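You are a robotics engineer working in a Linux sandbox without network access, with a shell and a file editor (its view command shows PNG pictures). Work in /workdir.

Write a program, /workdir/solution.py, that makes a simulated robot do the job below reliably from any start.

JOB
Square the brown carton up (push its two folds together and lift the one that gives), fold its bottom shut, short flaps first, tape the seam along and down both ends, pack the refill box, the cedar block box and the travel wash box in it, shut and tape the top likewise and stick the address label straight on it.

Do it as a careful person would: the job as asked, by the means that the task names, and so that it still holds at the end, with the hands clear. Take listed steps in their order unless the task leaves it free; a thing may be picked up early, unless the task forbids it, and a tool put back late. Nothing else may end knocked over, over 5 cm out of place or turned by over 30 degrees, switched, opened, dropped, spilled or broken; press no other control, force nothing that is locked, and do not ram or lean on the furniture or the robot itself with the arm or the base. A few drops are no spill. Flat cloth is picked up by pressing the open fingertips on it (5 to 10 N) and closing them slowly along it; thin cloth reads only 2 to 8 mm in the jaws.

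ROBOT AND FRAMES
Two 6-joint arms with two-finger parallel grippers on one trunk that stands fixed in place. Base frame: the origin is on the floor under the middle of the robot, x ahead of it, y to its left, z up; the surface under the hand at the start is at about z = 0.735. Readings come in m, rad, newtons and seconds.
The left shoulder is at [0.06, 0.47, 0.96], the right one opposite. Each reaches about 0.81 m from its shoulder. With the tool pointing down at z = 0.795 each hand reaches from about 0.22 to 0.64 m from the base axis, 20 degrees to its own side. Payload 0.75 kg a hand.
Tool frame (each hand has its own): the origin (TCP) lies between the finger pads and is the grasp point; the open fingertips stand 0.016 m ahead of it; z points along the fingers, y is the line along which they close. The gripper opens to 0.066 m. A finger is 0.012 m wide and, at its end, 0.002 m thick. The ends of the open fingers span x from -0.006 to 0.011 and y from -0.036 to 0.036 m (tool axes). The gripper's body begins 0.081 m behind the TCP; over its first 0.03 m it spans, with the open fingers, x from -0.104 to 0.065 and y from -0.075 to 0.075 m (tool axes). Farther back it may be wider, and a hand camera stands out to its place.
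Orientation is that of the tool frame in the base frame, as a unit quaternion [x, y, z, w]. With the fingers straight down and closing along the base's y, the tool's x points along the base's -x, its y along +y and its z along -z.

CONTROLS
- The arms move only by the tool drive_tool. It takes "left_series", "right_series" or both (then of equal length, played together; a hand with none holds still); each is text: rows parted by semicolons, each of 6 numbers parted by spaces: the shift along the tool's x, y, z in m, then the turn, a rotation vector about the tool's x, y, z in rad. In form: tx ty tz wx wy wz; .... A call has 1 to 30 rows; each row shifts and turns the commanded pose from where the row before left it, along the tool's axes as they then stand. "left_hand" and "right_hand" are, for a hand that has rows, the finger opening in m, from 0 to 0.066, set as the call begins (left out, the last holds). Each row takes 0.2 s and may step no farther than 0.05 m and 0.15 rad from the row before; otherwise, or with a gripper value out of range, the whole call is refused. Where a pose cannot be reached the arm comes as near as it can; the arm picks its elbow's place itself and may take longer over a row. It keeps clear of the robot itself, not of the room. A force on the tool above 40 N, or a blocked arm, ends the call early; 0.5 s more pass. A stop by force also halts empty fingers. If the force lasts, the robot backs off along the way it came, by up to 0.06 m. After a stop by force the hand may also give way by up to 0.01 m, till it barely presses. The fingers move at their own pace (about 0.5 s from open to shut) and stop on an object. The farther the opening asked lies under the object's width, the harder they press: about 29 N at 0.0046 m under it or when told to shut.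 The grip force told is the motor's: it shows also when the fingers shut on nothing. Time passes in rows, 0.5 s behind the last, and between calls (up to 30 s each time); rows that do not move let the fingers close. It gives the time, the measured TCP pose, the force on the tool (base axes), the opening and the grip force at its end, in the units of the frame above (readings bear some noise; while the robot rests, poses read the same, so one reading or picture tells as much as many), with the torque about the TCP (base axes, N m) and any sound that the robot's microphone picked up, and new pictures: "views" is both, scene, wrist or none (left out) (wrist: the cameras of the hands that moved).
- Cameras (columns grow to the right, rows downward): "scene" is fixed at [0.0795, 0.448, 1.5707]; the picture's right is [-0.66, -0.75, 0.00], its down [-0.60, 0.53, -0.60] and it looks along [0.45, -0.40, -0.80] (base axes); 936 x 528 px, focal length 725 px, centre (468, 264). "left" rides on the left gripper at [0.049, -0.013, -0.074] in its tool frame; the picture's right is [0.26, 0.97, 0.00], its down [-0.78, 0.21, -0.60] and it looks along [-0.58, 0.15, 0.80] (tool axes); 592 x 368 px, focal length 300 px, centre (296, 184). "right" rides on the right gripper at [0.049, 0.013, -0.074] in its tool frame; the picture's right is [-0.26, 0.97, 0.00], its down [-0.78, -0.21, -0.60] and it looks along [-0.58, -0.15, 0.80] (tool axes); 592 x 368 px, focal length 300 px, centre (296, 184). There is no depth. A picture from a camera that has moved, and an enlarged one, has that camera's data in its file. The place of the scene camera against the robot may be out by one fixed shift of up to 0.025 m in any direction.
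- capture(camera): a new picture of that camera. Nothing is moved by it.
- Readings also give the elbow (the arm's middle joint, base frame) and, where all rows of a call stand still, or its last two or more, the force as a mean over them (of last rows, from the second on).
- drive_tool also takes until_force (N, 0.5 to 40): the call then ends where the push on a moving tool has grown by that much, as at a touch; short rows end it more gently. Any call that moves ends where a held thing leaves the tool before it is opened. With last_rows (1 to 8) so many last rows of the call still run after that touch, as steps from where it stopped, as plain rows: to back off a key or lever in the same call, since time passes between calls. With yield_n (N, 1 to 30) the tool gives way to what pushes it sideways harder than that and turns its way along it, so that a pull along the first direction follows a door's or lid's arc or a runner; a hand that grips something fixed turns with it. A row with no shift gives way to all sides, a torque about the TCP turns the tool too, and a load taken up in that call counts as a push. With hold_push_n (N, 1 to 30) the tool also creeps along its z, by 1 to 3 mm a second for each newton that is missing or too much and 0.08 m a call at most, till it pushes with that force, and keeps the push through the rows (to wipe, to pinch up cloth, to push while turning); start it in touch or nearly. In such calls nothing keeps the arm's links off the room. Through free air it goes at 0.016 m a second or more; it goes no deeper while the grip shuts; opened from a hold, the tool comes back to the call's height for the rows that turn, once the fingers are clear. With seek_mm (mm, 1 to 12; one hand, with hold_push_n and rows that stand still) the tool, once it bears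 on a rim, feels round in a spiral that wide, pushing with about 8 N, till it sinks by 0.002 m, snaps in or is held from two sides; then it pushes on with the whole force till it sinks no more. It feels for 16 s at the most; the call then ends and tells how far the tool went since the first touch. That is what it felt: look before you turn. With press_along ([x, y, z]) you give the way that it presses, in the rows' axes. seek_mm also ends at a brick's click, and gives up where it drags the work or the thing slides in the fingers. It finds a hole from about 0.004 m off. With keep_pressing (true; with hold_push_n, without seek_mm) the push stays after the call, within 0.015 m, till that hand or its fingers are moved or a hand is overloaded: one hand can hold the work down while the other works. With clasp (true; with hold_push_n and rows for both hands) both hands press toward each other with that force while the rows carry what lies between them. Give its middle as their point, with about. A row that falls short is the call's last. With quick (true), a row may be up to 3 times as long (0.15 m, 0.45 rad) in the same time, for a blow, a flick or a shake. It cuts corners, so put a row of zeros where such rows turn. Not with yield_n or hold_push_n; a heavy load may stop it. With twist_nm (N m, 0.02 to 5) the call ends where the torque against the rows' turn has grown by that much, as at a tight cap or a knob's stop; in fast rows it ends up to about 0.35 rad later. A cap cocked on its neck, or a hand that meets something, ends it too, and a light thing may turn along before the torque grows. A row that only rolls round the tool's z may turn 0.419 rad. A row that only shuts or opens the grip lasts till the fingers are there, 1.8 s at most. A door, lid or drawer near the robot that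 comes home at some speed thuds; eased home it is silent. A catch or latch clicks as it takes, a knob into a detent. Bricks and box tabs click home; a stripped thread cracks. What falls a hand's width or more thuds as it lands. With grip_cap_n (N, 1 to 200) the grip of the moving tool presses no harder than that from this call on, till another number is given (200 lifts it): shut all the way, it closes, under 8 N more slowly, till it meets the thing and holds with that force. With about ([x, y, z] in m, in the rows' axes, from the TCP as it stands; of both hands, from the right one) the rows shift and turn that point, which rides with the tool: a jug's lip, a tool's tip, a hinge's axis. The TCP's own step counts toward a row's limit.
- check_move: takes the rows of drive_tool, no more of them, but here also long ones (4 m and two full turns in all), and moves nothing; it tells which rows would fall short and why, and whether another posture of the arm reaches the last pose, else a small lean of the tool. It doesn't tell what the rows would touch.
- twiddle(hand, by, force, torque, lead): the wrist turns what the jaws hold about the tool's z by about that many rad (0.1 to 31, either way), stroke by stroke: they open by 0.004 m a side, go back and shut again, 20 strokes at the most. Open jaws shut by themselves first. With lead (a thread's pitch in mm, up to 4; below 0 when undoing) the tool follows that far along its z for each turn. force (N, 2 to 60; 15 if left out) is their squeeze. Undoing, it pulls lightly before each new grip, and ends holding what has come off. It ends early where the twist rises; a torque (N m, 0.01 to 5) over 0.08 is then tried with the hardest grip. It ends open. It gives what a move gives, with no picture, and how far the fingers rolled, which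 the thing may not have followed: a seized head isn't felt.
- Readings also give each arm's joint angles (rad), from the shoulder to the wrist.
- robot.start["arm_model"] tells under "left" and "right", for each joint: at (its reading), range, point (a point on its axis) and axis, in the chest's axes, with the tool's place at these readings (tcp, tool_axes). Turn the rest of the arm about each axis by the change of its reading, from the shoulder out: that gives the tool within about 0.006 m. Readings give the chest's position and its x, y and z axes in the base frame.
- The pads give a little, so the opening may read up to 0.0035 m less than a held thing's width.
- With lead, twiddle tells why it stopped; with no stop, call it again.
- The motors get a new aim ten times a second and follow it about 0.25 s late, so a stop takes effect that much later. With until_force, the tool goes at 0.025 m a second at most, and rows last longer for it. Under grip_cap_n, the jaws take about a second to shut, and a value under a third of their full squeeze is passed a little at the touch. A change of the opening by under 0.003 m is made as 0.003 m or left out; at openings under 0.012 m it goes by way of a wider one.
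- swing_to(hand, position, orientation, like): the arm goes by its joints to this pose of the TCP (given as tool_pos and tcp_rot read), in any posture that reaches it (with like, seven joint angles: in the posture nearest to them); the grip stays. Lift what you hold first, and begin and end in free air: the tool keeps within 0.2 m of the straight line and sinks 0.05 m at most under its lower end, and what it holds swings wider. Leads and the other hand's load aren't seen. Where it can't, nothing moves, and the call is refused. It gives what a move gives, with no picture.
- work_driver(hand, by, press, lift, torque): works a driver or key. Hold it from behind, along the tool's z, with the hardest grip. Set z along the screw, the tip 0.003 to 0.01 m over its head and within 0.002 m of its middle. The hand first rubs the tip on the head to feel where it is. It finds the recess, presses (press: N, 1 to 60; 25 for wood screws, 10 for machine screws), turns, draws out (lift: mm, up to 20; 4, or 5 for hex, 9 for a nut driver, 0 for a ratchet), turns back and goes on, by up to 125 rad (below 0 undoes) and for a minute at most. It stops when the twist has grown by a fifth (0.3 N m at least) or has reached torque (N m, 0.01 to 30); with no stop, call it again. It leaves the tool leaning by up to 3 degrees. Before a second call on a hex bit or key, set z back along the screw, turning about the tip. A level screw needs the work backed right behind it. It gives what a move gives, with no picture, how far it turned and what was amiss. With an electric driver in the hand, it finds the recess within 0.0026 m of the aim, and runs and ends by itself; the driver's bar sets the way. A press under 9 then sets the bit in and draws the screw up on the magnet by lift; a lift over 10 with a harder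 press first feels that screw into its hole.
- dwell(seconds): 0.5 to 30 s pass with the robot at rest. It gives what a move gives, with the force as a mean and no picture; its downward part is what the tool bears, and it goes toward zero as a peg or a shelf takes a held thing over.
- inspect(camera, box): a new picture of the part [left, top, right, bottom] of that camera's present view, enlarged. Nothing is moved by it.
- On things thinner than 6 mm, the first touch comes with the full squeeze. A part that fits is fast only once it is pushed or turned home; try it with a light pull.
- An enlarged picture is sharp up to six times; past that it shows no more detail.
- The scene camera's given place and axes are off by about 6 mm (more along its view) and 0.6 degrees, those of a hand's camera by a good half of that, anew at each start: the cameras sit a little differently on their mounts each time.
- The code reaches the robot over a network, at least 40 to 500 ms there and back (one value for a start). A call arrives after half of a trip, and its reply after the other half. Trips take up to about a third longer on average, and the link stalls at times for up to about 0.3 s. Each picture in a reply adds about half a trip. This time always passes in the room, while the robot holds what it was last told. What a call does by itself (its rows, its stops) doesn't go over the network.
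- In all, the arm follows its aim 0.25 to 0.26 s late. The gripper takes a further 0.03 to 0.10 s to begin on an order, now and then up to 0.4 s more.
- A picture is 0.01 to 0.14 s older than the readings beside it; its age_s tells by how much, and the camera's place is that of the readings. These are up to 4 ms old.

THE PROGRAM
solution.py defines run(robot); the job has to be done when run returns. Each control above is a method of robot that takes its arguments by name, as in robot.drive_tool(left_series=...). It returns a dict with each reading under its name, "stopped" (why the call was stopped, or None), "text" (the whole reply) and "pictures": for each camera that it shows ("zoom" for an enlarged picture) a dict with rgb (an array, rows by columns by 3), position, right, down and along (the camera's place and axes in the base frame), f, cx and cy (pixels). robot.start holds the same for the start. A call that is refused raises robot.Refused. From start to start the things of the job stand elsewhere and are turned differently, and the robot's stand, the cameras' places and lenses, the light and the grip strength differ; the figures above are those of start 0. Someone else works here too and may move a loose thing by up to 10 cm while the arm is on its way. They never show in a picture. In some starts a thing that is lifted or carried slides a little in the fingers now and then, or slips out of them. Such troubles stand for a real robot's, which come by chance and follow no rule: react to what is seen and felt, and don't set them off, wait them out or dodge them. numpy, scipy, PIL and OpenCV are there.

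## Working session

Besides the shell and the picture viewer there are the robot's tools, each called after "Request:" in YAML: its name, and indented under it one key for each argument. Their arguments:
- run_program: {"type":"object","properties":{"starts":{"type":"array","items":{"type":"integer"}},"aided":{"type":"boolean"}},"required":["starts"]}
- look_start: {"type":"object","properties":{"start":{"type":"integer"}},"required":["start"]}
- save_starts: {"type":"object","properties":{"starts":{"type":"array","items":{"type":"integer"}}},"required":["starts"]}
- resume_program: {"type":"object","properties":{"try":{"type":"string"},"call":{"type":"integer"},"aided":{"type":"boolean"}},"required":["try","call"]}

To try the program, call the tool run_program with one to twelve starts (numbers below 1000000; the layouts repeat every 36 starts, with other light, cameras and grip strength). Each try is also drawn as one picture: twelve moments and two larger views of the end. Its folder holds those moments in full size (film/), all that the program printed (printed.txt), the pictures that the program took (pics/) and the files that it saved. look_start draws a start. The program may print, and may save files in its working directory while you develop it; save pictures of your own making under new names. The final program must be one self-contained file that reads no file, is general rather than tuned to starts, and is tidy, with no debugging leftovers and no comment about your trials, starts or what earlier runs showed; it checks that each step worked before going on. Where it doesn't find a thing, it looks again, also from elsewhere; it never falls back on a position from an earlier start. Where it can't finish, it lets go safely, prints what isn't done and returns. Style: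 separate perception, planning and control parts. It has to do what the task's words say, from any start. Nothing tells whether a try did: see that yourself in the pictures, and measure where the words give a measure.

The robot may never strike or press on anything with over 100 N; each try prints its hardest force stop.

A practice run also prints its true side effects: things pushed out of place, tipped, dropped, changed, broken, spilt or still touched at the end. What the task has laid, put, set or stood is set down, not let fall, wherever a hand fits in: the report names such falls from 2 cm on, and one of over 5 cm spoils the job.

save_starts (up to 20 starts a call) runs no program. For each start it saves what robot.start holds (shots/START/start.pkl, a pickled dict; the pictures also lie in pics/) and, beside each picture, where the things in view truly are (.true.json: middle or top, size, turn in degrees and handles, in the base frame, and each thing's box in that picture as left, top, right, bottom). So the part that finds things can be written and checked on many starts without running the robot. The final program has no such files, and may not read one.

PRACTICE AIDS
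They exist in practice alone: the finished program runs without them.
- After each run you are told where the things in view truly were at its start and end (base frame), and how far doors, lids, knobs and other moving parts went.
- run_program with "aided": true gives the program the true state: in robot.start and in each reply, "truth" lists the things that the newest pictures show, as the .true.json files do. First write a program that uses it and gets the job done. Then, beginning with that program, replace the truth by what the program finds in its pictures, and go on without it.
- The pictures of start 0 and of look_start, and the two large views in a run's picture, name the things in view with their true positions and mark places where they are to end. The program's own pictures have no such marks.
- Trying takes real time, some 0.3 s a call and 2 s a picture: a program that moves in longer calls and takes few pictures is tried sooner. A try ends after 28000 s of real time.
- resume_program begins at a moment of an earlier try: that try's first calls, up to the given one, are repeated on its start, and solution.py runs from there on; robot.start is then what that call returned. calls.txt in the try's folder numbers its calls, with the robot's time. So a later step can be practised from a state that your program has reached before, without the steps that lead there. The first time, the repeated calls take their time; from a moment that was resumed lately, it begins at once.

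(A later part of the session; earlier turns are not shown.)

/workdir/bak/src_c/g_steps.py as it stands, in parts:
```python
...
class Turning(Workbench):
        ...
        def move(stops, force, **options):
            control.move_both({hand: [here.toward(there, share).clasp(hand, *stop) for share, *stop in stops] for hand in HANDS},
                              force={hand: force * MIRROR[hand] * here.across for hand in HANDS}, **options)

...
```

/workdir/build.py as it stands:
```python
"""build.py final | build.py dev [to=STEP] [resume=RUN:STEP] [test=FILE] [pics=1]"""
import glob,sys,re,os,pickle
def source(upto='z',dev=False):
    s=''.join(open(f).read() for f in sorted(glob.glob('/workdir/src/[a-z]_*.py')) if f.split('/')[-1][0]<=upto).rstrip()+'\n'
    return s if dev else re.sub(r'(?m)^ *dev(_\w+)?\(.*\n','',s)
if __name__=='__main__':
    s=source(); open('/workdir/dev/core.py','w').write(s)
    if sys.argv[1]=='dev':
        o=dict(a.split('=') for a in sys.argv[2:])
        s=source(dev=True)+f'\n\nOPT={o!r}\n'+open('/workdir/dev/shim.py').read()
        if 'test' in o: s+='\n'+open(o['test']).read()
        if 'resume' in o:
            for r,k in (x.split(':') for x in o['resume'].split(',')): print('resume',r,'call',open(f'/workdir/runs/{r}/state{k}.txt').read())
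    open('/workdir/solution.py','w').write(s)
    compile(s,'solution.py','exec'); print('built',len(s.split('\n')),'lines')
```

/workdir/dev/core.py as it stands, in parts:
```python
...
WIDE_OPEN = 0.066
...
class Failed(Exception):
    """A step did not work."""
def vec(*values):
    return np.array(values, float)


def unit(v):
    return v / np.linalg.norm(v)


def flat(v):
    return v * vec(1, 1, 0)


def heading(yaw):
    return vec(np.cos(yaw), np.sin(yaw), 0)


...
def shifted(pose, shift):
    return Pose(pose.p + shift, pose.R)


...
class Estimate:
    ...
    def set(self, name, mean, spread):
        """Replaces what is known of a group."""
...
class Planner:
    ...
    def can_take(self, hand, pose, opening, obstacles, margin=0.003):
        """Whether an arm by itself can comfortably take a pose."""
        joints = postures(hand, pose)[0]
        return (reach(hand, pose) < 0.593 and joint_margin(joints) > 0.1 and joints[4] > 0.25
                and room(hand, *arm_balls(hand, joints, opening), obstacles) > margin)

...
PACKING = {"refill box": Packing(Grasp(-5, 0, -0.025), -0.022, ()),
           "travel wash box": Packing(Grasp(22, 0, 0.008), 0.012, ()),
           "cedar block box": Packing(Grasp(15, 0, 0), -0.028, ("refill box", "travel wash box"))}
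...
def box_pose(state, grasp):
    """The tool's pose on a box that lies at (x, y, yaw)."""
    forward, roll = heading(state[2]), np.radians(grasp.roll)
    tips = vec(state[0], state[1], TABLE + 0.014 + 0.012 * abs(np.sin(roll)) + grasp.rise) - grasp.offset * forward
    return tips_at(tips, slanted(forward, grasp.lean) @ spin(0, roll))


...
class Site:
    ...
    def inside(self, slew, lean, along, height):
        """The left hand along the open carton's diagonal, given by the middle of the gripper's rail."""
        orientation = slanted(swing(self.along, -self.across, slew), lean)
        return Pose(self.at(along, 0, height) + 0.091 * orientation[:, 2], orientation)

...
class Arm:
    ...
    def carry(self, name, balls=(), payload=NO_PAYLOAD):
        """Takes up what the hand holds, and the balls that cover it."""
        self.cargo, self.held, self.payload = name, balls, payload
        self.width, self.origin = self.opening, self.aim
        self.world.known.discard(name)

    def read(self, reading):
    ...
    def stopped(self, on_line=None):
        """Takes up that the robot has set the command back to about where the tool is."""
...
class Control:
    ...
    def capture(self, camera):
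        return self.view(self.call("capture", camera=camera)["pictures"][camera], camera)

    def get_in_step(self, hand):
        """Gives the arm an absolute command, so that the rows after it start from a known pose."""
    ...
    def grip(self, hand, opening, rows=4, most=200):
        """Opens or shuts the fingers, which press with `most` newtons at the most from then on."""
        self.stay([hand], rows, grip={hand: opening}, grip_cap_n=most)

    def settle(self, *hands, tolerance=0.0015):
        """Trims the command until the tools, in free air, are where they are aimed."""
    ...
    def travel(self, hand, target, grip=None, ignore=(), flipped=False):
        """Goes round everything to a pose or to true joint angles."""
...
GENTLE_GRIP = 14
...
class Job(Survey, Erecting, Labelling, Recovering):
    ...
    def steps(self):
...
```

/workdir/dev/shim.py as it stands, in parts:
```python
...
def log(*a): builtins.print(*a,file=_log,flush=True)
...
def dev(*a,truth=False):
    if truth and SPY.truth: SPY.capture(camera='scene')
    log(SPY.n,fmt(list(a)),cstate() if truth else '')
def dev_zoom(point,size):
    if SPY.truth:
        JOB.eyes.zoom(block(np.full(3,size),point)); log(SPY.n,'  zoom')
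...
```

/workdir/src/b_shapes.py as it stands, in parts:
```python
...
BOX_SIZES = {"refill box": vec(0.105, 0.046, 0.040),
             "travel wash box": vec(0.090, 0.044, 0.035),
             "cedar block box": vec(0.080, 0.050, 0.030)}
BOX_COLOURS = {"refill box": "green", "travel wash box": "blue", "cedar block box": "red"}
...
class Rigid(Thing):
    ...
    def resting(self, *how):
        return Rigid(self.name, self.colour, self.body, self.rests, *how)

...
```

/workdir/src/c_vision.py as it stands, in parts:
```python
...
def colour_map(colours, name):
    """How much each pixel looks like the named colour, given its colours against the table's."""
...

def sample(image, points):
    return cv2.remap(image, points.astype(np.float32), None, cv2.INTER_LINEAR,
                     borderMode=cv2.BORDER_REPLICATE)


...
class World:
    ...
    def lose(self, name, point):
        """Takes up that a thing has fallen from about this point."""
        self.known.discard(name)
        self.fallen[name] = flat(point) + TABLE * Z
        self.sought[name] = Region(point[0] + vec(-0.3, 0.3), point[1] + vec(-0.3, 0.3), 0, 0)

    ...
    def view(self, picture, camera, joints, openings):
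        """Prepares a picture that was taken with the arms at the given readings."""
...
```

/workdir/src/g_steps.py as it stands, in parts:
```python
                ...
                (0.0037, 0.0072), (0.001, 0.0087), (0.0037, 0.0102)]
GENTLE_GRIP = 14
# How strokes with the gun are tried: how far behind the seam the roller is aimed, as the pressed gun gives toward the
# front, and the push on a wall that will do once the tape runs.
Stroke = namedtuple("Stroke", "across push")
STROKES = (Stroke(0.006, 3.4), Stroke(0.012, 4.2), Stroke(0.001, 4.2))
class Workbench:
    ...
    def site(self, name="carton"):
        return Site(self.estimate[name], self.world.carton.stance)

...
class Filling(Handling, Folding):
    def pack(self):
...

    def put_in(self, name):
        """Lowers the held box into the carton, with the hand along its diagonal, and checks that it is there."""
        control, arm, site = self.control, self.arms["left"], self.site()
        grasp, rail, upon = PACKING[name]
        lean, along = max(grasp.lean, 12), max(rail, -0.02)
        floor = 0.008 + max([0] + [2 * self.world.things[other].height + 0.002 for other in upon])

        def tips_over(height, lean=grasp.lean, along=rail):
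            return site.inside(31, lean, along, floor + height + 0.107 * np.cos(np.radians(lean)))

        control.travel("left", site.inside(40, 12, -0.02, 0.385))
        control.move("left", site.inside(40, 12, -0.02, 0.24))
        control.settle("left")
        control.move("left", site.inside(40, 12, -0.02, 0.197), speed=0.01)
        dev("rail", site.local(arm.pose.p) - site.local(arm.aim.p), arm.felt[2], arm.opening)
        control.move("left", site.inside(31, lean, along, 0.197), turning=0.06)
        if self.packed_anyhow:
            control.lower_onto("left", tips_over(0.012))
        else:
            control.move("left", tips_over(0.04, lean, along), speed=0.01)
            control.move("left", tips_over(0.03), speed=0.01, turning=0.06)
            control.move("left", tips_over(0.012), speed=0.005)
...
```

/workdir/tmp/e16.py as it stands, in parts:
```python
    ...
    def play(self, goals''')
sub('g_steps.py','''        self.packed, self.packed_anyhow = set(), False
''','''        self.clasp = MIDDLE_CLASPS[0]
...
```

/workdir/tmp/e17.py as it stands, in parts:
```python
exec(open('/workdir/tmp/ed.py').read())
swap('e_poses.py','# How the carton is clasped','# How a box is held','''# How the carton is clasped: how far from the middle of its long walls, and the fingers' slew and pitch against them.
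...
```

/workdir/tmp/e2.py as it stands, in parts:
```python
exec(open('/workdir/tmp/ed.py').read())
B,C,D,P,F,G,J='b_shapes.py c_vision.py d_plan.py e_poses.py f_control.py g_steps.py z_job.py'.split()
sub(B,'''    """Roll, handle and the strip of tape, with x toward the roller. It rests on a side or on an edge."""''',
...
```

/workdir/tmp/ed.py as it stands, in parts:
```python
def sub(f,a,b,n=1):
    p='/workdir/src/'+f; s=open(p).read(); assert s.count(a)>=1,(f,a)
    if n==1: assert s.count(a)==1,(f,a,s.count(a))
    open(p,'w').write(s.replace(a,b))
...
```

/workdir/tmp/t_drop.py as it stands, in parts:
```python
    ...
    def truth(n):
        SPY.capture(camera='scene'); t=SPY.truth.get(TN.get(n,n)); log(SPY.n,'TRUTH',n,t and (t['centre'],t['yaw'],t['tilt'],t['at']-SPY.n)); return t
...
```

```bash
cd /workdir && cat tmp/ed.py && cat > tmp/e18.py <<'EOF'
exec(open('/workdir/tmp/ed.py').read())
sub('g_steps.py','''        control.travel("left", site.inside(40, 12, -0.02, 0.385))
        control.move("left", site.inside(40, 12, -0.02, 0.24))
        control.settle("left")
''','''        self.bring_over_rim(name, site)
''')
sub('g_steps.py','''    def put_in(self, name):
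''','''    def bring_over_rim(self, name, site):
        """Brings the held box into the carton's mouth, by a way on which it would clear the flaps even if it hung."""
        control = self.control
        way = [shifted(site.inside(40, 12, -0.02, height), across * site.across) for across, height in WAY_OVER_RIM]
        level = control.capture("left") if abs(PACKING[name].grasp.offset) > 0.015 else None

        def has_swung():
            return level is not None and share_in_place(level, control.capture("left"), BOX_COLOURS[name]) < 0.75

        control.travel("left", way[0])
        dev_swing(0)
        if not has_swung():
            control.move("left", way[1:])
            control.settle("left")
            dev_swing(1)
            if not has_swung():
                return
            control.move("left", way[::-1])
        self.lay_hanging_box()
        raise Failed(f"the {name} swung down in the fingers")

    def lay_hanging_box(self):
        """Goes back to where the box was taken up, on a slant, so that its low end trails and it comes to lie flat."""
        control, arm = self.control, self.arms["left"]
        name, pose, obstacles = arm.cargo, arm.origin, self.planner.obstacles([])
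        outward = unit(flat(pose.R @ np.mean(arm.held, 0)[:3]))
        starts = [shifted(pose, 0.11 * Z + run * outward) for run in (0.13, 0.09, 0.05)]
        starts = [start for start in starts if self.planner.can_take("left", start, arm.opening, obstacles)]
        arm.held = [vec(0, 0, depth, 0.035) for depth in (0.03, 0.075)]
        control.travel("left", starts[0] if starts else shifted(pose, 0.06 * Z))
        control.move("left", pose, speed=0.01)
        dev_zoom(arm.tips, 0.2)
        arm.carry(None)
        self.world.lose(name, arm.tips)
        control.grip("left", WIDE_OPEN, 3)
        control.move("left", shifted(pose, 0.08 * Z), hold=1)

    def put_in(self, name):
''')
sub('g_steps.py','''GENTLE_GRIP = 14
''','''GENTLE_GRIP = 14
# The gripper's rail on its way into the open carton: how far it is behind the middle, and how high.
WAY_OVER_RIM = (0.18, 0.43), (0.035, 0.43), (0, 0.385), (0, 0.24)
''')
sub('c_vision.py','''def sample(image, points):
''','''def share_in_place(earlier, later, colour):
    """How much of what has a colour in one view has it in a later view too; all of it if there was hardly any."""
    before, after = (colour_map(view.colours, colour) for view in (earlier, later))
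    plain = before > 0.8
    dev("kept", plain.mean(), (after[plain] > 0.2).mean())
    return (after[plain] > 0.2).mean() if plain.mean() > 0.03 else 1.0


def sample(image, points):
''')
EOF
python3 tmp/e18.py && cat >> dev/shim.py <<'EOF'
def dev_swing(k):
    if 'swing_at' in globals(): swing_at(JOB,k)
EOF
cat > tmp/t_swing.py <<'EOF'
def test(job,steps):
    for a in job.arms.values(): a.read(SPY.start); a.trim=np.zeros(6); a.stopped()
    arm=job.arms['left']; name='refill box'; size=BOX_SIZES[name]
    pose=shifted(arm.pose,-0.06*Z); c=vec(0.292,0.401,0.755); f=heading(np.radians(-87))
    job.world.things[name]=job.world.things[name].resting(0)
    arm.carry(name,[np.r_[(c+s*(size[0]/2-0.025)*f-pose.p)@pose.R,0.033] for s in (-1,0,1)]); arm.origin=pose
    job.control.get_in_step('left')
    once=[1]
    def step():
        if once and once.pop(): job.put_in(name)
        job.pack()
    steps[8]=('pack',step)
    return steps
EOF
grep -n "def resting" -B2 -A10 src/b_shapes.py; grep -n "self.colours" src/c_vision.py; python3 build.py dev resume=112_start546:7 n=1 test=tmp/t_swing.py
```

```text
def sub(f,a,b,n=1):
    p='/workdir/src/'+f; s=open(p).read(); assert s.count(a)>=1,(f,a)
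    if n==1: assert s.count(a)==1,(f,a,s.count(a))
    open(p,'w').write(s.replace(a,b))
def swap(f,start,end,new):
    """replaces from the text `start` up to (not including) the text `end`"""
    p='/workdir/src/'+f; s=open(p).read(); assert s.count(start)==1,(f,start,s.count(start)); i=s.index(start)
    j=len(s) if end is None else s.index(end,i+len(start))
    open(p,'w').write(s[:i]+new+s[j:])
118-        super().__init__(name, colour, *groups)
119-
120:    def resting(self, *how):
121-        return Rigid(self.name, self.colour, self.body, self.rests, *how)
122-
123-    def own_axes(self, state):
124-        p, rotation = self.pose(state)
125-        return Pose(p + self.height * Z, rotation @ self.attitude)
126-
127-    def after_fall(self, state):
128-        """The shapes that it may then have, each with a first guess of its state and the spread of that."""
129-        return [(Tumbled(self, rest), vec(0, 0, yaw, 0, 0, 0), vec(0, 0, 0.5, 0.2, 0.2, 0.012))
130-                for rest in range(len(self.rests)) for yaw in state[2] + np.arange(4) * np.pi / 2]
66:        self.colours = log_colours(self.rgb)
90:        colours = sample(self.colours, pixels[None, shown])[0]
resume 112_start546 call 428
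built 3285 lines
```

Request:
resume_program:
  try: "111_start546"
  call: 399
  aided: true

```text
start 546: the program ran to its end; ended at 883 s after 152 calls; force stops 0; side effects: none; picture: runs/116_start546/film.png
truly, at the start (base frame, m): brown carton middle [0.354, 0.109, 0.737], turned -103.0 degrees; refill box middle [0.293, 0.401, 0.755], turned -87.0 degrees; brown carton inside top [0.296, 0.123, 0.813], turned -103.0 degrees; cedar block box middle [0.543, 0.263, 0.75], turned 95.0 degrees; travel wash box middle [0.43, 0.377, 0.752], turned 159.0 degrees; address label middle [0.509, -0.293, 0.81], turned -91.0 degrees; brown carton back wall middle [0.319, -0.037, 0.746], turned to 178.0 degrees (shut 90.0, open 0.0); brown carton back bottom flap middle [0.218, -0.013, 0.746], turned to 0.0 degrees (shut 90.0, open 0.0); brown carton back top flap middle [0.42, -0.06, 0.746], turned to 0.0 degrees (shut 90.0, open 0.0); brown carton front bottom flap middle [0.252, 0.133, 0.737], turned to 0.0 degrees (shut 90.0, open 0.0); brown carton left wall middle [0.362, 0.144, 0.743], turned to 2.0 degrees (shut 90.0, open 0.0); brown carton left bottom flap middle [0.264, 0.166, 0.743], turned to 0.0 degrees (shut 90.0, open 0.0); brown carton front top flap middle [0.455, 0.086, 0.737], turned to 0.0 degrees (shut 90.0, open 0.0); brown carton left top flap middle [0.459, 0.121, 0.743], turned to 0.0 degrees (shut 90.0, open 0.0)
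truly, at the end (base frame, m): brown carton middle [0.315, -0.065, 0.802], turned 146.0 degrees; refill box middle [0.328, 0.044, 0.763], turned -66.0 degrees; cedar block box middle [0.348, -0.008, 0.795], turned 115.0 degrees; travel wash box middle [0.389, -0.052, 0.76], turned 116.0 degrees; address label middle [0.509, -0.293, 0.81], turned -91.0 degrees; brown carton right top flap middle [0.263, 0.064, 0.902], turned to -0.0 degrees (shut 90.0, open 0.0); brown carton back top flap middle [0.396, 0.065, 0.906], turned to 0.6 degrees (shut 90.0, open 0.0); brown carton front top flap middle [0.314, -0.065, 0.906], turned to -1.0 degrees (shut 90.0, open 0.0); brown carton left top flap middle [0.448, -0.063, 0.902], turned to 0.0 degrees (shut 90.0, open 0.0); brown carton right wall middle [0.263, 0.064, 0.802], turned to 87.5 degrees (shut 90.0, open 0.0); brown carton back wall middle [0.396, 0.066, 0.802], turned to 92.5 degrees (shut 90.0, open 0.0); brown carton right bottom flap middle [0.296, 0.044, 0.741], turned to 90.0 degrees (shut 90.0, open 0.0); brown carton left wall middle [0.448, -0.063, 0.802], turned to 87.5 degrees (shut 90.0, open 0.0); brown carton back bottom flap middle [0.375, 0.034, 0.737], turned to 90.3 degrees (shut 90.0, open 0.0); brown carton front bottom flap middle [0.336, -0.033, 0.737], turned to 90.3 degrees (shut 90.0, open 0.0); brown carton left bottom flap middle [0.415, -0.042, 0.741], turned to 90.0 degrees (shut 90.0, open 0.0)
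truly, parts that move: brown carton back wall turns from 90 (shut) to 0 (open) degrees: 178 at the start, 92.5 to 178 on the way, 92.5 at the end; brown carton back bottom flap turns from 90 (shut) to 0 (open) degrees: 0 at the start, 0 to 90.4 on the way, 90.3 at the end; brown carton back top flap turns from 90 (shut) to 0 (open) degrees: 0 at the start, 0 to 0.7 on the way, 0.6 at the end; brown carton front bottom flap turns from 90 (shut) to 0 (open) degrees: 0 at the start, 0 to 90.3 on the way, 90.3 at the end; brown carton left wall turns from 90 (shut) to 0 (open) degrees: 2 at the start, 2 to 87.5 on the way, 87.5 at the end; brown carton left bottom flap turns from 90 (shut) to 0 (open) degrees: 0 at the start, 0 to 90.8 on the way, 90 at the end; brown carton front top flap turns from 90 (shut) to 0 (open) degrees: 0 at the start, -1 to 0 on the way, -1 at the end; brown carton left top flap turns from 90 (shut) to 0 (open) degrees: 0 at the start, 0 to 0 on the way, 0 at the end
Setback: the refill box slipped out of the hand.
TROUBLE step 8 call 432 the refill box slipped out of the hand
ALL DONE
```

```bash
cd /workdir && cut -c1-220 runs/116_start546/log.txt | head -70
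```

```text
   STOP 431 stopped in row 4 (left hand): the held thing left the tool; the commanded pose is now the 
TROUBLE 432 step 8 the refill box slipped out of the hand ['step', 'put_in', 'bring_over_rim', 'travel', 'play']
438   after C[0.314, -0.065, 0.802] y145 t90 [('refill box', [0.322, 0.371, 0.755], -80.0, 0)]
441   see r car 0.89 [92  0  0  0  0]
445   see l car 0.93(0 4 1) [92  0  0  0  0]
449   see l car 0.92(0 4 1) [92  0  0  0  0]
450 packed refill box 0.0 0.0 0.0 [-233.8 284.4 20.0] yaw -45 tilt 0 
453   see l car 0.75(1 3 1) [92  0  0  0  0]
454 packed refill box 0.0 0.0 0.0 [-233.7 285.4 20.0] yaw -45 tilt 0 
457   see l car 0.93(1 3 1) [92  0  0  0  0]
458 packed refill box 0.0 0.0 0.0 [-233.9 285.7 20.0] yaw -45 tilt 0 
462   guess 1 0.92 [321 374 280   1  -2  -6] | 1 0.92 [321 374 100  -1   2  -6] | 1 0.92 [321 374 280   1  -3  -5] T ([0.322, 0.371, 0.755], -80.0, 0)
473   guess 0 0.77 [322 375 101 -15   0  -3] | 1 0.75 [319 376 102  -8   1  -1] T ([0.322, 0.371, 0.755], -80.0, 0)
473 restore 0 True [338.7 -397.3 -1.52] [338.4 -398.3 -1.52] 
476   see l ref** 0.56(-3 3 1)
480 box refill box 15 0 0 0 44.7 11.1 [-1.3 -0.4 -2.9] 
488   see l ref 0.95(-4 3 -0)
491   see l ref 0.86(-4 3 0)
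495 box refill box -5 0 -25.0 0 44.7 11.9 [-1.5 0.6 -1.8] 
499 kept 101.6 0.934 
503 kept 101.6 0.924 
504 rail [-0.3 2.1 -1.5] 1.3 44.7 
509 floor [1.2 2.4 2.7] 3.7 45.0 C[0.315, -0.065, 0.802] y145 t90 bbf=90 btf=1 fbf=90 ftf=-1 lbf=91 lw=88 rbf=90
514   see l car 0.89(0 2 1) [93  0  0  0  0]
517   see l car 0.86(0 2 1) [93  0  0  0  0]
518 packed refill box 0.504 0.0 0.0 [-46.9 17.6 27.0] yaw -32 tilt 0 
521   see l tra 1.00(-4 4 -0)
528 box travel wash box 22 0 8.0 0 43.2 12.6 [-3.7 1.0 -2.9] 
534 rail [-0.6 1.6 -0.1] 0.7 43.2 
539 floor [-1.4 1.5 -0.6] 2.4 43.2 C[0.315, -0.064, 0.802] y145 t90 bbf=90 btf=1 fbf=90 ftf=-1 lbf=90 lw=88 rbf=90
544   see l car 0.78(0 3 1) [92 -1  0  1  1]
547   see l car 0.81(0 3 1) [92 -1  0  1  1]
548 packed travel wash box 0.51 159.3 0.0 [58.6 -27.8 25.0] yaw -29 tilt 0 
551   see l ced 0.99(-4 6 0)
556 box cedar block box 15 0 0 0 49.4 13 [1.9 -1.8 1.6] 
562 rail [-0.1 -0.6 4.0] 1.1 49.4 
567 floor [0.3 1.3 4.5] 1 49.4 C[0.315, -0.064, 0.802] y145 t90 bbf=90 btf=1 fbf=90 ftf=-1 lbf=90 lw=88 rbf=90
572   see l car 0.90(-0 3 0) [93 -1  0  0  0]
575   see l car 0.86(-0 3 0) [93 -1  0  0  0]
576 packed cedar block box 207.1 184.0 11.3 [0.4 -13.5 60.0] yaw -31 tilt 4 
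579   see l car 0.88(0 3 0) [93 -1  0  0  0]
580 packed cedar block box 71.4 320.3 0.653 [0.1 -13.6 60.0] yaw -31 tilt 4 
=== 8 pack done: call 580 t 883 cpu 28
```

```bash
cd /workdir && cat > tmp/t_swing2.py <<'EOF'
SW=[1,0]
def swing_at(job,k):
    arm=job.arms['left']
    if SW and SW[-1]==k and arm.cargo=='refill box':
        SW.pop()
        def tilt():
            SPY.capture(camera='left'); t=SPY.truth['refill box']; log(SPY.n,'SWING',k,cap,t['centre'],t['tilt'],arm.pose.p,arm.opening,arm.squeeze); return t['tilt']
        for cap in (6,4,3,2.2,1.6,1.2,1):
            job.control.grip('left',0,5,cap)
            if tilt()>50: break
        job.control.grip('left',0,5,GENTLE_GRIP); tilt()
EOF
python3 build.py dev resume=112_start546:7 n=1 test=tmp/t_swing2.py
```

```text
resume 112_start546 call 428
built 3283 lines
```

Request:
resume_program:
  try: "112_start546"
  call: 428
  aided: true

```text
start 546: the program ran to its end; ended at 899 s after 177 calls; force stops 0; side effects: none; picture: runs/117_start546/film.png
truly, at the start (base frame, m): brown carton middle [0.354, 0.109, 0.737], turned -103.0 degrees; refill box middle [0.293, 0.401, 0.755], turned -87.0 degrees; brown carton inside top [0.296, 0.123, 0.813], turned -103.0 degrees; cedar block box middle [0.543, 0.263, 0.75], turned 95.0 degrees; travel wash box middle [0.43, 0.377, 0.752], turned 159.0 degrees; address label middle [0.509, -0.293, 0.81], turned -91.0 degrees; brown carton back wall middle [0.319, -0.037, 0.746], turned to 178.0 degrees (shut 90.0, open 0.0); brown carton back bottom flap middle [0.218, -0.013, 0.746], turned to 0.0 degrees (shut 90.0, open 0.0); brown carton back top flap middle [0.42, -0.06, 0.746], turned to 0.0 degrees (shut 90.0, open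 0.0); brown carton front bottom flap middle [0.252, 0.133, 0.737], turned to 0.0 degrees (shut 90.0, open 0.0); brown carton left wall middle [0.362, 0.144, 0.743], turned to 2.0 degrees (shut 90.0, open 0.0); brown carton left bottom flap middle [0.264, 0.166, 0.743], turned to 0.0 degrees (shut 90.0, open 0.0); brown carton front top flap middle [0.455, 0.086, 0.737], turned to 0.0 degrees (shut 90.0, open 0.0); brown carton left top flap middle [0.459, 0.121, 0.743], turned to 0.0 degrees (shut 90.0, open 0.0)
truly, at the end (base frame, m): brown carton middle [0.314, -0.069, 0.802], turned 146.0 degrees; refill box middle [0.327, 0.036, 0.763], turned -65.0 degrees; cedar block box middle [0.347, -0.016, 0.795], turned 115.0 degrees; travel wash box middle [0.385, -0.054, 0.76], turned 115.0 degrees; address label middle [0.509, -0.293, 0.81], turned -91.0 degrees; brown carton right top flap middle [0.261, 0.058, 0.902], turned to -0.0 degrees (shut 90.0, open 0.0); brown carton back top flap middle [0.394, 0.061, 0.906], turned to 1.0 degrees (shut 90.0, open 0.0); brown carton front top flap middle [0.314, -0.07, 0.906], turned to -0.9 degrees (shut 90.0, open 0.0); brown carton left top flap middle [0.447, -0.066, 0.902], turned to 0.0 degrees (shut 90.0, open 0.0); brown carton right wall middle [0.261, 0.058, 0.802], turned to 87.5 degrees (shut 90.0, open 0.0); brown carton back wall middle [0.394, 0.062, 0.802], turned to 92.5 degrees (shut 90.0, open 0.0); brown carton left wall middle [0.447, -0.066, 0.802], turned to 87.5 degrees (shut 90.0, open 0.0); brown carton right bottom flap middle [0.294, 0.038, 0.741], turned to 90.0 degrees (shut 90.0, open 0.0); brown carton back bottom flap middle [0.373, 0.03, 0.737], turned to 90.3 degrees (shut 90.0, open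 0.0); brown carton front bottom flap middle [0.335, -0.038, 0.737], turned to 90.3 degrees (shut 90.0, open 0.0); brown carton left bottom flap middle [0.414, -0.046, 0.741], turned to 90.0 degrees (shut 90.0, open 0.0)
truly, parts that move: brown carton back wall turns from 90 (shut) to 0 (open) degrees: 178 at the start, 45 to 178 on the way, 92.5 at the end; brown carton back bottom flap turns from 90 (shut) to 0 (open) degrees: 0 at the start, -10.3 to 90.5 on the way, 90.3 at the end; brown carton back top flap turns from 90 (shut) to 0 (open) degrees: 0 at the start, -1.5 to 2 on the way, 1 at the end; brown carton front bottom flap turns from 90 (shut) to 0 (open) degrees: 0 at the start, -4 to 90.4 on the way, 90.3 at the end; brown carton left wall turns from 90 (shut) to 0 (open) degrees: 2 at the start, 2 to 135 on the way, 87.5 at the end; brown carton left bottom flap turns from 90 (shut) to 0 (open) degrees: 0 at the start, 0 to 159.5 on the way, 90 at the end; brown carton front top flap turns from 90 (shut) to 0 (open) degrees: 0 at the start, -0.9 to 4.1 on the way, -0.9 at the end; brown carton left top flap turns from 90 (shut) to 0 (open) degrees: 0 at the start, 0 to 0 on the way, 0 at the end
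Setback: the cedar block box slipped out of the hand.
TROUBLE step 8 call 530 the cedar block box slipped out of the hand
ALL DONE
```

```bash
cd /workdir && cut -c1-200 runs/117_start546/log.txt | grep -v "see l car\|^[0-9]* packed" | head -90
```

```text
431   see l ref 0.92(-5 3 0)
436 box refill box -5 0 -25.0 0 45.0 11.6 [-1.4 1.3 -1.7] 
441 SWING 0 6 [0.44, 0.155, 1.058] 17 [0.4447 0.1389 1.0733] 0.0452 8.0
443 SWING 0 4 [0.439, 0.155, 1.059] 17 [0.4436 0.1396 1.0735] 0.0455 4.6
445 SWING 0 3 [0.439, 0.155, 1.059] 17 [0.4437 0.1395 1.0736] 0.0455 4.3
447 SWING 0 2.2 [0.439, 0.155, 1.059] 17 [0.4438 0.1393 1.0737] 0.0455 4.2
449 SWING 0 1.6 [0.44, 0.154, 1.059] 17 [0.4446 0.1389 1.0736] 0.0455 3.6
451 SWING 0 1.2 [0.44, 0.154, 1.058] 17 [0.4445 0.1388 1.0734] 0.0455 3.6
453 SWING 0 1 [0.44, 0.154, 1.058] 17 [0.4445 0.1387 1.0732] 0.0455 3.6
455 SWING 0 1 [0.439, 0.154, 1.058] 17 [0.4436 0.1382 1.0735] 0.0447 12.6
456 kept 138.0 0.928 
461 SWING 1 6 [0.34, 0.008, 0.872] 18 [ 0.3458 -0.0086  0.8877] 0.0452 8.2
463 SWING 1 4 [0.341, 0.009, 0.872] 18 [ 0.3463 -0.0083  0.8885] 0.0455 4.6
465 SWING 1 3 [0.341, 0.009, 0.873] 18 [ 0.3465 -0.0083  0.8889] 0.0455 4.5
467 SWING 1 2.2 [0.341, 0.009, 0.873] 18 [ 0.3464 -0.0083  0.8894] 0.0455 4.6
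469 SWING 1 1.6 [0.341, 0.008, 0.874] 19 [ 0.3464 -0.0083  0.8897] 0.0455 3.1
471 SWING 1 1.2 [0.341, 0.008, 0.874] 19 [ 0.3466 -0.0082  0.8901] 0.0455 3.8
473 SWING 1 1 [0.341, 0.008, 0.874] 19 [ 0.3467 -0.0082  0.8905] 0.0455 3.8
475 SWING 1 1 [0.341, 0.009, 0.875] 19 [ 0.3471 -0.0082  0.8909] 0.0447 13.1
476 kept 138.0 0.912 
477 rail [1.3 0.8 0.4] 0.8 44.7 
482 floor [3.6 1.0 2.6] 3.3 44.7 C[0.315, -0.067, 0.802] y145 t90 bbf=90 btf=1 fbf=90 lbf=91 lw=88 rbf=91
494   see l tra 1.00(-4 4 1)
500 box travel wash box 22 0 8.0 0 43.2 12.1 [-0.7 -0.8 -2.0] 
505 rail [0.4 0.9 -1.8] 0.7 43.2 
510 floor [-0.8 0.3 0.5] 2.4 43.2 C[0.314, -0.068, 0.802] y146 t90 bbf=90 btf=1 fbf=90 lbf=90 lw=88 rbf=90
522   see l ced 0.98(-4 6 -0)
527 box cedar block box 15 0 0 0 49.4 12.9 [-1.1 0.8 -2.7] 
   STOP 529 stopped in row 8 (left hand): the held thing left the tool; the commanded pose is now the 
   !! 529 heard: thud
   STOP 530 stopped in row 1 (left hand): the held thing left the tool; the commanded pose is now the 
TROUBLE 530 step 8 the cedar block box slipped out of the hand ['pack', 'put_in', 'bring_over_rim', 'travel', 'play']
537   after C[0.314, -0.069, 0.802] y146 t90 [('cedar block box', [0.439, 0.122, 0.75], 101.0, 0)]
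540   see r car 0.94 [93  0  0  1  0]
561   guess 0 0.88 [449 121 107 -20  -9 -14] | 0 0.84 [449 121 -74  20   8 -13] | 1 0.83 [437 124  97  -2   9   0] T ([0.439, 0.122, 0.75], 101.0, 0)
571   guess 0 0.63 [440 126 -78   6   0  -1] | 1 0.59 [435 127 101  -1   3   0] T ([0.439, 0.122, 0.75], 101.0, 0)
571 restore 0 True [338.7 -397.3 -1.52] [338.4 -398.3 -1.52] 
574   see l ced 0.96(-2 4 1)
581 box cedar block box 15 0 0 0 49.4 12.9 [-0.6 1.3 -1.9] 
587 rail [-0.6 -1.4 0.5] 1.6 49.4 
592 floor [0.1 0.2 0.1] 1.8 49.4 C[0.314, -0.069, 0.802] y146 t90 bbf=90 btf=1 fbf=90 lbf=90 lw=88 rbf=90
=== 8 pack the three boxes done: call 605 t 898 cpu 20
```

```bash
cd /workdir && cat > tmp/t_swing3.py <<'EOF'
def test(job,steps):
    from PIL import Image
    for a in job.arms.values(): a.read(SPY.start); a.trim=np.zeros(6); a.stopped()
    arm=job.arms['left']; name='refill box'; size=BOX_SIZES[name]; control=job.control
    pose=box_pose(vec(0.288,0.404,np.radians(-87)),PACKING[name].grasp); c=vec(0.288,0.404,0.755); f=heading(np.radians(-87))
    job.world.things[name]=job.world.things[name].resting(0)
    arm.carry(name,[np.r_[(c+s*(size[0]/2-0.025)*f-pose.p)@pose.R,0.033] for s in (-1,0,1)]); arm.origin=pose
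    control.get_in_step('left')
    once=[1]
    def step():
        if once and once.pop():
            pic=SPY.capture(camera='left')['pictures']['left']; now=control.view(pic,'left')
            level=control.view(dict(pic,rgb=np.array(Image.open('/workdir/runs/115_start546/pics/447_left.png').convert('RGB'))),'left')
            share_in_place(level,now,'green')
            site=job.site()
            way = [shifted(site.inside(40, 12, -0.02, height), across * site.across) for across, height in WAY_OVER_RIM]
            control.move('left',way[1::-1])
            share_in_place(level,control.capture('left'),'green'); log(SPY.truth[name])
            job.estimate.set('carton',np.r_[0.302,-0.094,np.radians(-52),job.estimate['carton'][3:]],np.r_[0.01,0.01,0.08,0.04,np.full(4,0.03)])
            job.lay_hanging_box()
            raise Failed('swung')
        job.pack()
    steps[8]=('pack',step)
    return steps
EOF
python3 build.py dev resume=112_start546:7 n=1 test=tmp/t_swing3.py
```

```text
resume 112_start546 call 428
built 3296 lines
```

Request:
resume_program:
  try: "111_start546"
  call: 400
  aided: true

```text
start 546: the program ran to its end; ended at 892 s after 160 calls; force stops 0; side effects: none; picture: runs/118_start546/film.png
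truly, at the start (base frame, m): brown carton middle [0.354, 0.109, 0.737], turned -103.0 degrees; refill box middle [0.293, 0.401, 0.755], turned -87.0 degrees; brown carton inside top [0.296, 0.123, 0.813], turned -103.0 degrees; cedar block box middle [0.543, 0.263, 0.75], turned 95.0 degrees; travel wash box middle [0.43, 0.377, 0.752], turned 159.0 degrees; address label middle [0.509, -0.293, 0.81], turned -91.0 degrees; brown carton back wall middle [0.319, -0.037, 0.746], turned to 178.0 degrees (shut 90.0, open 0.0); brown carton back bottom flap middle [0.218, -0.013, 0.746], turned to 0.0 degrees (shut 90.0, open 0.0); brown carton back top flap middle [0.42, -0.06, 0.746], turned to 0.0 degrees (shut 90.0, open 0.0); brown carton front bottom flap middle [0.252, 0.133, 0.737], turned to 0.0 degrees (shut 90.0, open 0.0); brown carton left wall middle [0.362, 0.144, 0.743], turned to 2.0 degrees (shut 90.0, open 0.0); brown carton left bottom flap middle [0.264, 0.166, 0.743], turned to 0.0 degrees (shut 90.0, open 0.0); brown carton front top flap middle [0.455, 0.086, 0.737], turned to 0.0 degrees (shut 90.0, open 0.0); brown carton left top flap middle [0.459, 0.121, 0.743], turned to 0.0 degrees (shut 90.0, open 0.0)
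truly, at the end (base frame, m): brown carton middle [0.315, -0.069, 0.802], turned 147.0 degrees; refill box middle [0.324, 0.039, 0.763], turned -65.0 degrees; cedar block box middle [0.347, -0.012, 0.795], turned 116.0 degrees; travel wash box middle [0.386, -0.052, 0.76], turned 115.0 degrees; address label middle [0.509, -0.293, 0.81], turned -91.0 degrees; brown carton right top flap middle [0.26, 0.058, 0.902], turned to -0.0 degrees (shut 90.0, open 0.0); brown carton back top flap middle [0.393, 0.064, 0.906], turned to 0.1 degrees (shut 90.0, open 0.0); brown carton front top flap middle [0.315, -0.069, 0.906], turned to -1.0 degrees (shut 90.0, open 0.0); brown carton right wall middle [0.261, 0.059, 0.802], turned to 87.5 degrees (shut 90.0, open 0.0); brown carton left top flap middle [0.448, -0.063, 0.902], turned to 0.0 degrees (shut 90.0, open 0.0); brown carton back wall middle [0.393, 0.064, 0.802], turned to 92.5 degrees (shut 90.0, open 0.0); brown carton right bottom flap middle [0.293, 0.039, 0.741], turned to 90.0 degrees (shut 90.0, open 0.0); brown carton left wall middle [0.448, -0.063, 0.802], turned to 87.5 degrees (shut 90.0, open 0.0); brown carton back bottom flap middle [0.373, 0.032, 0.737], turned to 90.3 degrees (shut 90.0, open 0.0); brown carton front bottom flap middle [0.336, -0.037, 0.737], turned to 90.3 degrees (shut 90.0, open 0.0); brown carton left bottom flap middle [0.415, -0.044, 0.741], turned to 90.0 degrees (shut 90.0, open 0.0)
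truly, parts that move: brown carton back wall turns from 90 (shut) to 0 (open) degrees: 178 at the start, 92.5 to 178 on the way, 92.5 at the end; brown carton back bottom flap turns from 90 (shut) to 0 (open) degrees: 0 at the start, 0 to 90.4 on the way, 90.3 at the end; brown carton back top flap turns from 90 (shut) to 0 (open) degrees: 0 at the start, -0.1 to 3.1 on the way, 0.1 at the end; brown carton front bottom flap turns from 90 (shut) to 0 (open) degrees: 0 at the start, 0 to 90.3 on the way, 90.3 at the end; brown carton left wall turns from 90 (shut) to 0 (open) degrees: 2 at the start, 2 to 87.5 on the way, 87.5 at the end; brown carton left bottom flap turns from 90 (shut) to 0 (open) degrees: 0 at the start, 0 to 90.6 on the way, 90 at the end; brown carton front top flap turns from 90 (shut) to 0 (open) degrees: 0 at the start, -1 to 0 on the way, -1 at the end; brown carton left top flap turns from 90 (shut) to 0 (open) degrees: 0 at the start, 0 to 0 on the way, 0 at the end
Setback: swung.
TROUBLE step 8 call 437 swung
ALL DONE
```

```bash
cd /workdir && cut -c1-200 runs/118_start546/log.txt | grep -v "^[0-9]* packed" | head -70
```

```text
430 kept 138.3 442.7 
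432 kept 138.3 442.3 
{'name': 'refill box', 'centre': [0.449, 0.14, 1.02], 'size': [0.105, 0.046, 0.04], 'yaw': -71.0, 'tilt': 74, 'foot_top_z': [0.964, 1.076], 'at': 432}
435   zoom
TROUBLE 437 step 8 swung ['step']
443   after C[0.244, -0.143, 0.802] y129 t90 [('refill box', [0.295, 0.424, 0.755], -87.0, 0)]
446   see r car 0.84(2 1 -1) [93  0  0  0  0]
451   see l car 0.89 [94 -1 -1  0  0]
455   see l car 0.88(1 2 -0) [93 -1  0  1  0]
459   see l car 0.82(1 2 -0) [93 -1  0  1  0]
463   see l car 0.84(1 2 -0) [93 -1  0  1  0]
469   guess 0 0.93 [295 430 272   1  -1 -12] | 1 0.92 [296 427 273  13   1  -3] | 0 0.91 [296 431 451  -2   3 -13] T ([0.295, 0.424, 0.755], -87.0, 0)
480   guess 0 0.85 [293 427 453  -5   0  -2] | 1 0.73 [292 427  94 -14  -3  -4] T ([0.295, 0.424, 0.755], -87.0, 0)
480 restore 0 True [338.7 -397.3 -1.52] [338.4 -398.3 -1.52] 
480 centre [51.6 90.6 314.6] 
483   see l car 0.95(1 2 0) [93 -1  0  1  0]
496   see l car 0.88(1 3 0) [92 -1  0  1  0]
499   see l ref 0.93(-5 3 -0)
506 box refill box -5 0 -25.0 0 45.0 12 [-4.5 0.8 -1.4] 
510 kept 139.9 0.928 
514 kept 139.9 0.974 
515 rail [-1.9 -0.2 0.6] 400.0 45.0 
520 floor [0.6 -0.1 2.4] 3.1 45.0 C[0.316, -0.067, 0.802] y147 t90 bbf=90 fbf=90 ftf=-1 lbf=90 lw=88 rbf=90
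525   see l car 0.79(1 3 0) [92 -1  0  0  0]
528   see l car 0.90(1 3 0) [92  0  0  0  0]
532   see l tra 1.00(-5 4 -0)
537 box travel wash box 22 0 8.0 0 43.2 11.6 [0.2 2.3 -2.1] 
542 rail [-1.0 1.2 -2.3] 1.1 43.2 
547 floor [-1.8 1.4 0.4] 4.9 43.2 C[0.315, -0.068, 0.802] y147 t90 bbf=90 fbf=90 ftf=-1 lbf=90 lw=88 rbf=90
552   see l car 0.90(1 3 0) [93 -1  0  0  0]
555   see l car 0.91(0 3 0) [93 -1  0  0  0]
559   see l ced 0.99(-4 6 -0)
564 box cedar block box 15 0 0 0 49.4 13.2 [-0.1 -0.6 -0.4] 
570 rail [-0.8 0.7 1.4] 0.9 49.4 
575 floor [-0.1 1.4 1.9] 4.1 49.4 C[0.315, -0.068, 0.802] y147 t90 bbf=90 fbf=90 ftf=-1 lbf=90 lw=88 rbf=90
580   see l car 0.84(0 3 0) [93 -1  0  0  0]
583   see l car 0.85(1 3 0) [92 -1  0  0  0]
587   see l car 0.66(1 3 0) [93 -1  1  0  0]
=== 8 pack done: call 588 t 891 cpu 21
```

```bash
cd /workdir && sed -i 's/BOX_COLOURS\[name\]) < 0.75/BOX_COLOURS[name]) < 0.7/' src/g_steps.py && python3 build.py final && python3 tmp/unused.py | head; diff bak/final_111.py solution.py; awk 'length>120' solution.py | head -3; cp -r src bak/src_n; cp solution.py bak/final_119.py
```

```text
built 3060 lines
unused ['__getitem__', '_']
undefined []
 local shape {'state'}
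 local sunk {'state'}
 local at_rest {'state'}
449a450,456
> def share_in_place(earlier, later, colour):
>     """How much of what has a colour in one view has it in a later view too; all of it if there was hardly any."""
>     before, after = (colour_map(view.colours, colour) for view in (earlier, later))
>     plain = before > 0.8
>     return (after[plain] > 0.2).mean() if plain.mean() > 0.03 else 1.0
> 
> 
1907a1915,1916
> # The gripper's rail on its way into the open carton: how far it is behind the middle, and how high.
> WAY_OVER_RIM = (0.18, 0.43), (0.035, 0.43), (0, 0.385), (0, 0.24)
2712a2722,2755
>     def bring_over_rim(self, name, site):
>         """Brings the held box into the carton's mouth, by a way on which it would clear the flaps even if it hung."""
>         control = self.control
>         way = [shifted(site.inside(40, 12, -0.02, height), across * site.across) for across, height in WAY_OVER_RIM]
>         level = control.capture("left") if abs(PACKING[name].grasp.offset) > 0.015 else None
> 
>         def has_swung():
>             return level is not None and share_in_place(level, control.capture("left"), BOX_COLOURS[name]) < 0.7
> 
>         control.travel("left", way[0])
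>         if not has_swung():
>             control.move("left", way[1:])
>             control.settle("left")
>             if not has_swung():
>                 return
>             control.move("left", way[::-1])
>         self.lay_hanging_box()
>         raise Failed(f"the {name} swung down in the fingers")
> 
>     def lay_hanging_box(self):
>         """Goes back to where the box was taken up, on a slant, so that its low end trails and it comes to lie flat."""
>         control, arm = self.control, self.arms["left"]
>         name, pose, obstacles = arm.cargo, arm.origin, self.planner.obstacles([])
>         outward = unit(flat(pose.R @ np.mean(arm.held, 0)[:3]))
>         starts = [shifted(pose, 0.11 * Z + run * outward) for run in (0.13, 0.09, 0.05)]
>         starts = [start for start in starts if self.planner.can_take("left", start, arm.opening, obstacles)]
>         arm.held = [vec(0, 0, depth, 0.035) for depth in (0.03, 0.075)]
>         control.travel("left", starts[0] if starts else shifted(pose, 0.06 * Z))
>         control.move("left", pose, speed=0.01)
>         arm.carry(None)
>         self.world.lose(name, arm.tips)
>         control.grip("left", WIDE_OPEN, 3)
>         control.move("left", shifted(pose, 0.08 * Z), hold=1)
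> 
2723,2725c2766
<         control.travel("left", site.inside(40, 12, -0.02, 0.385))
<         control.move("left", site.inside(40, 12, -0.02, 0.24))
<         control.settle("left")
---
>         self.bring_over_rim(name, site)
```

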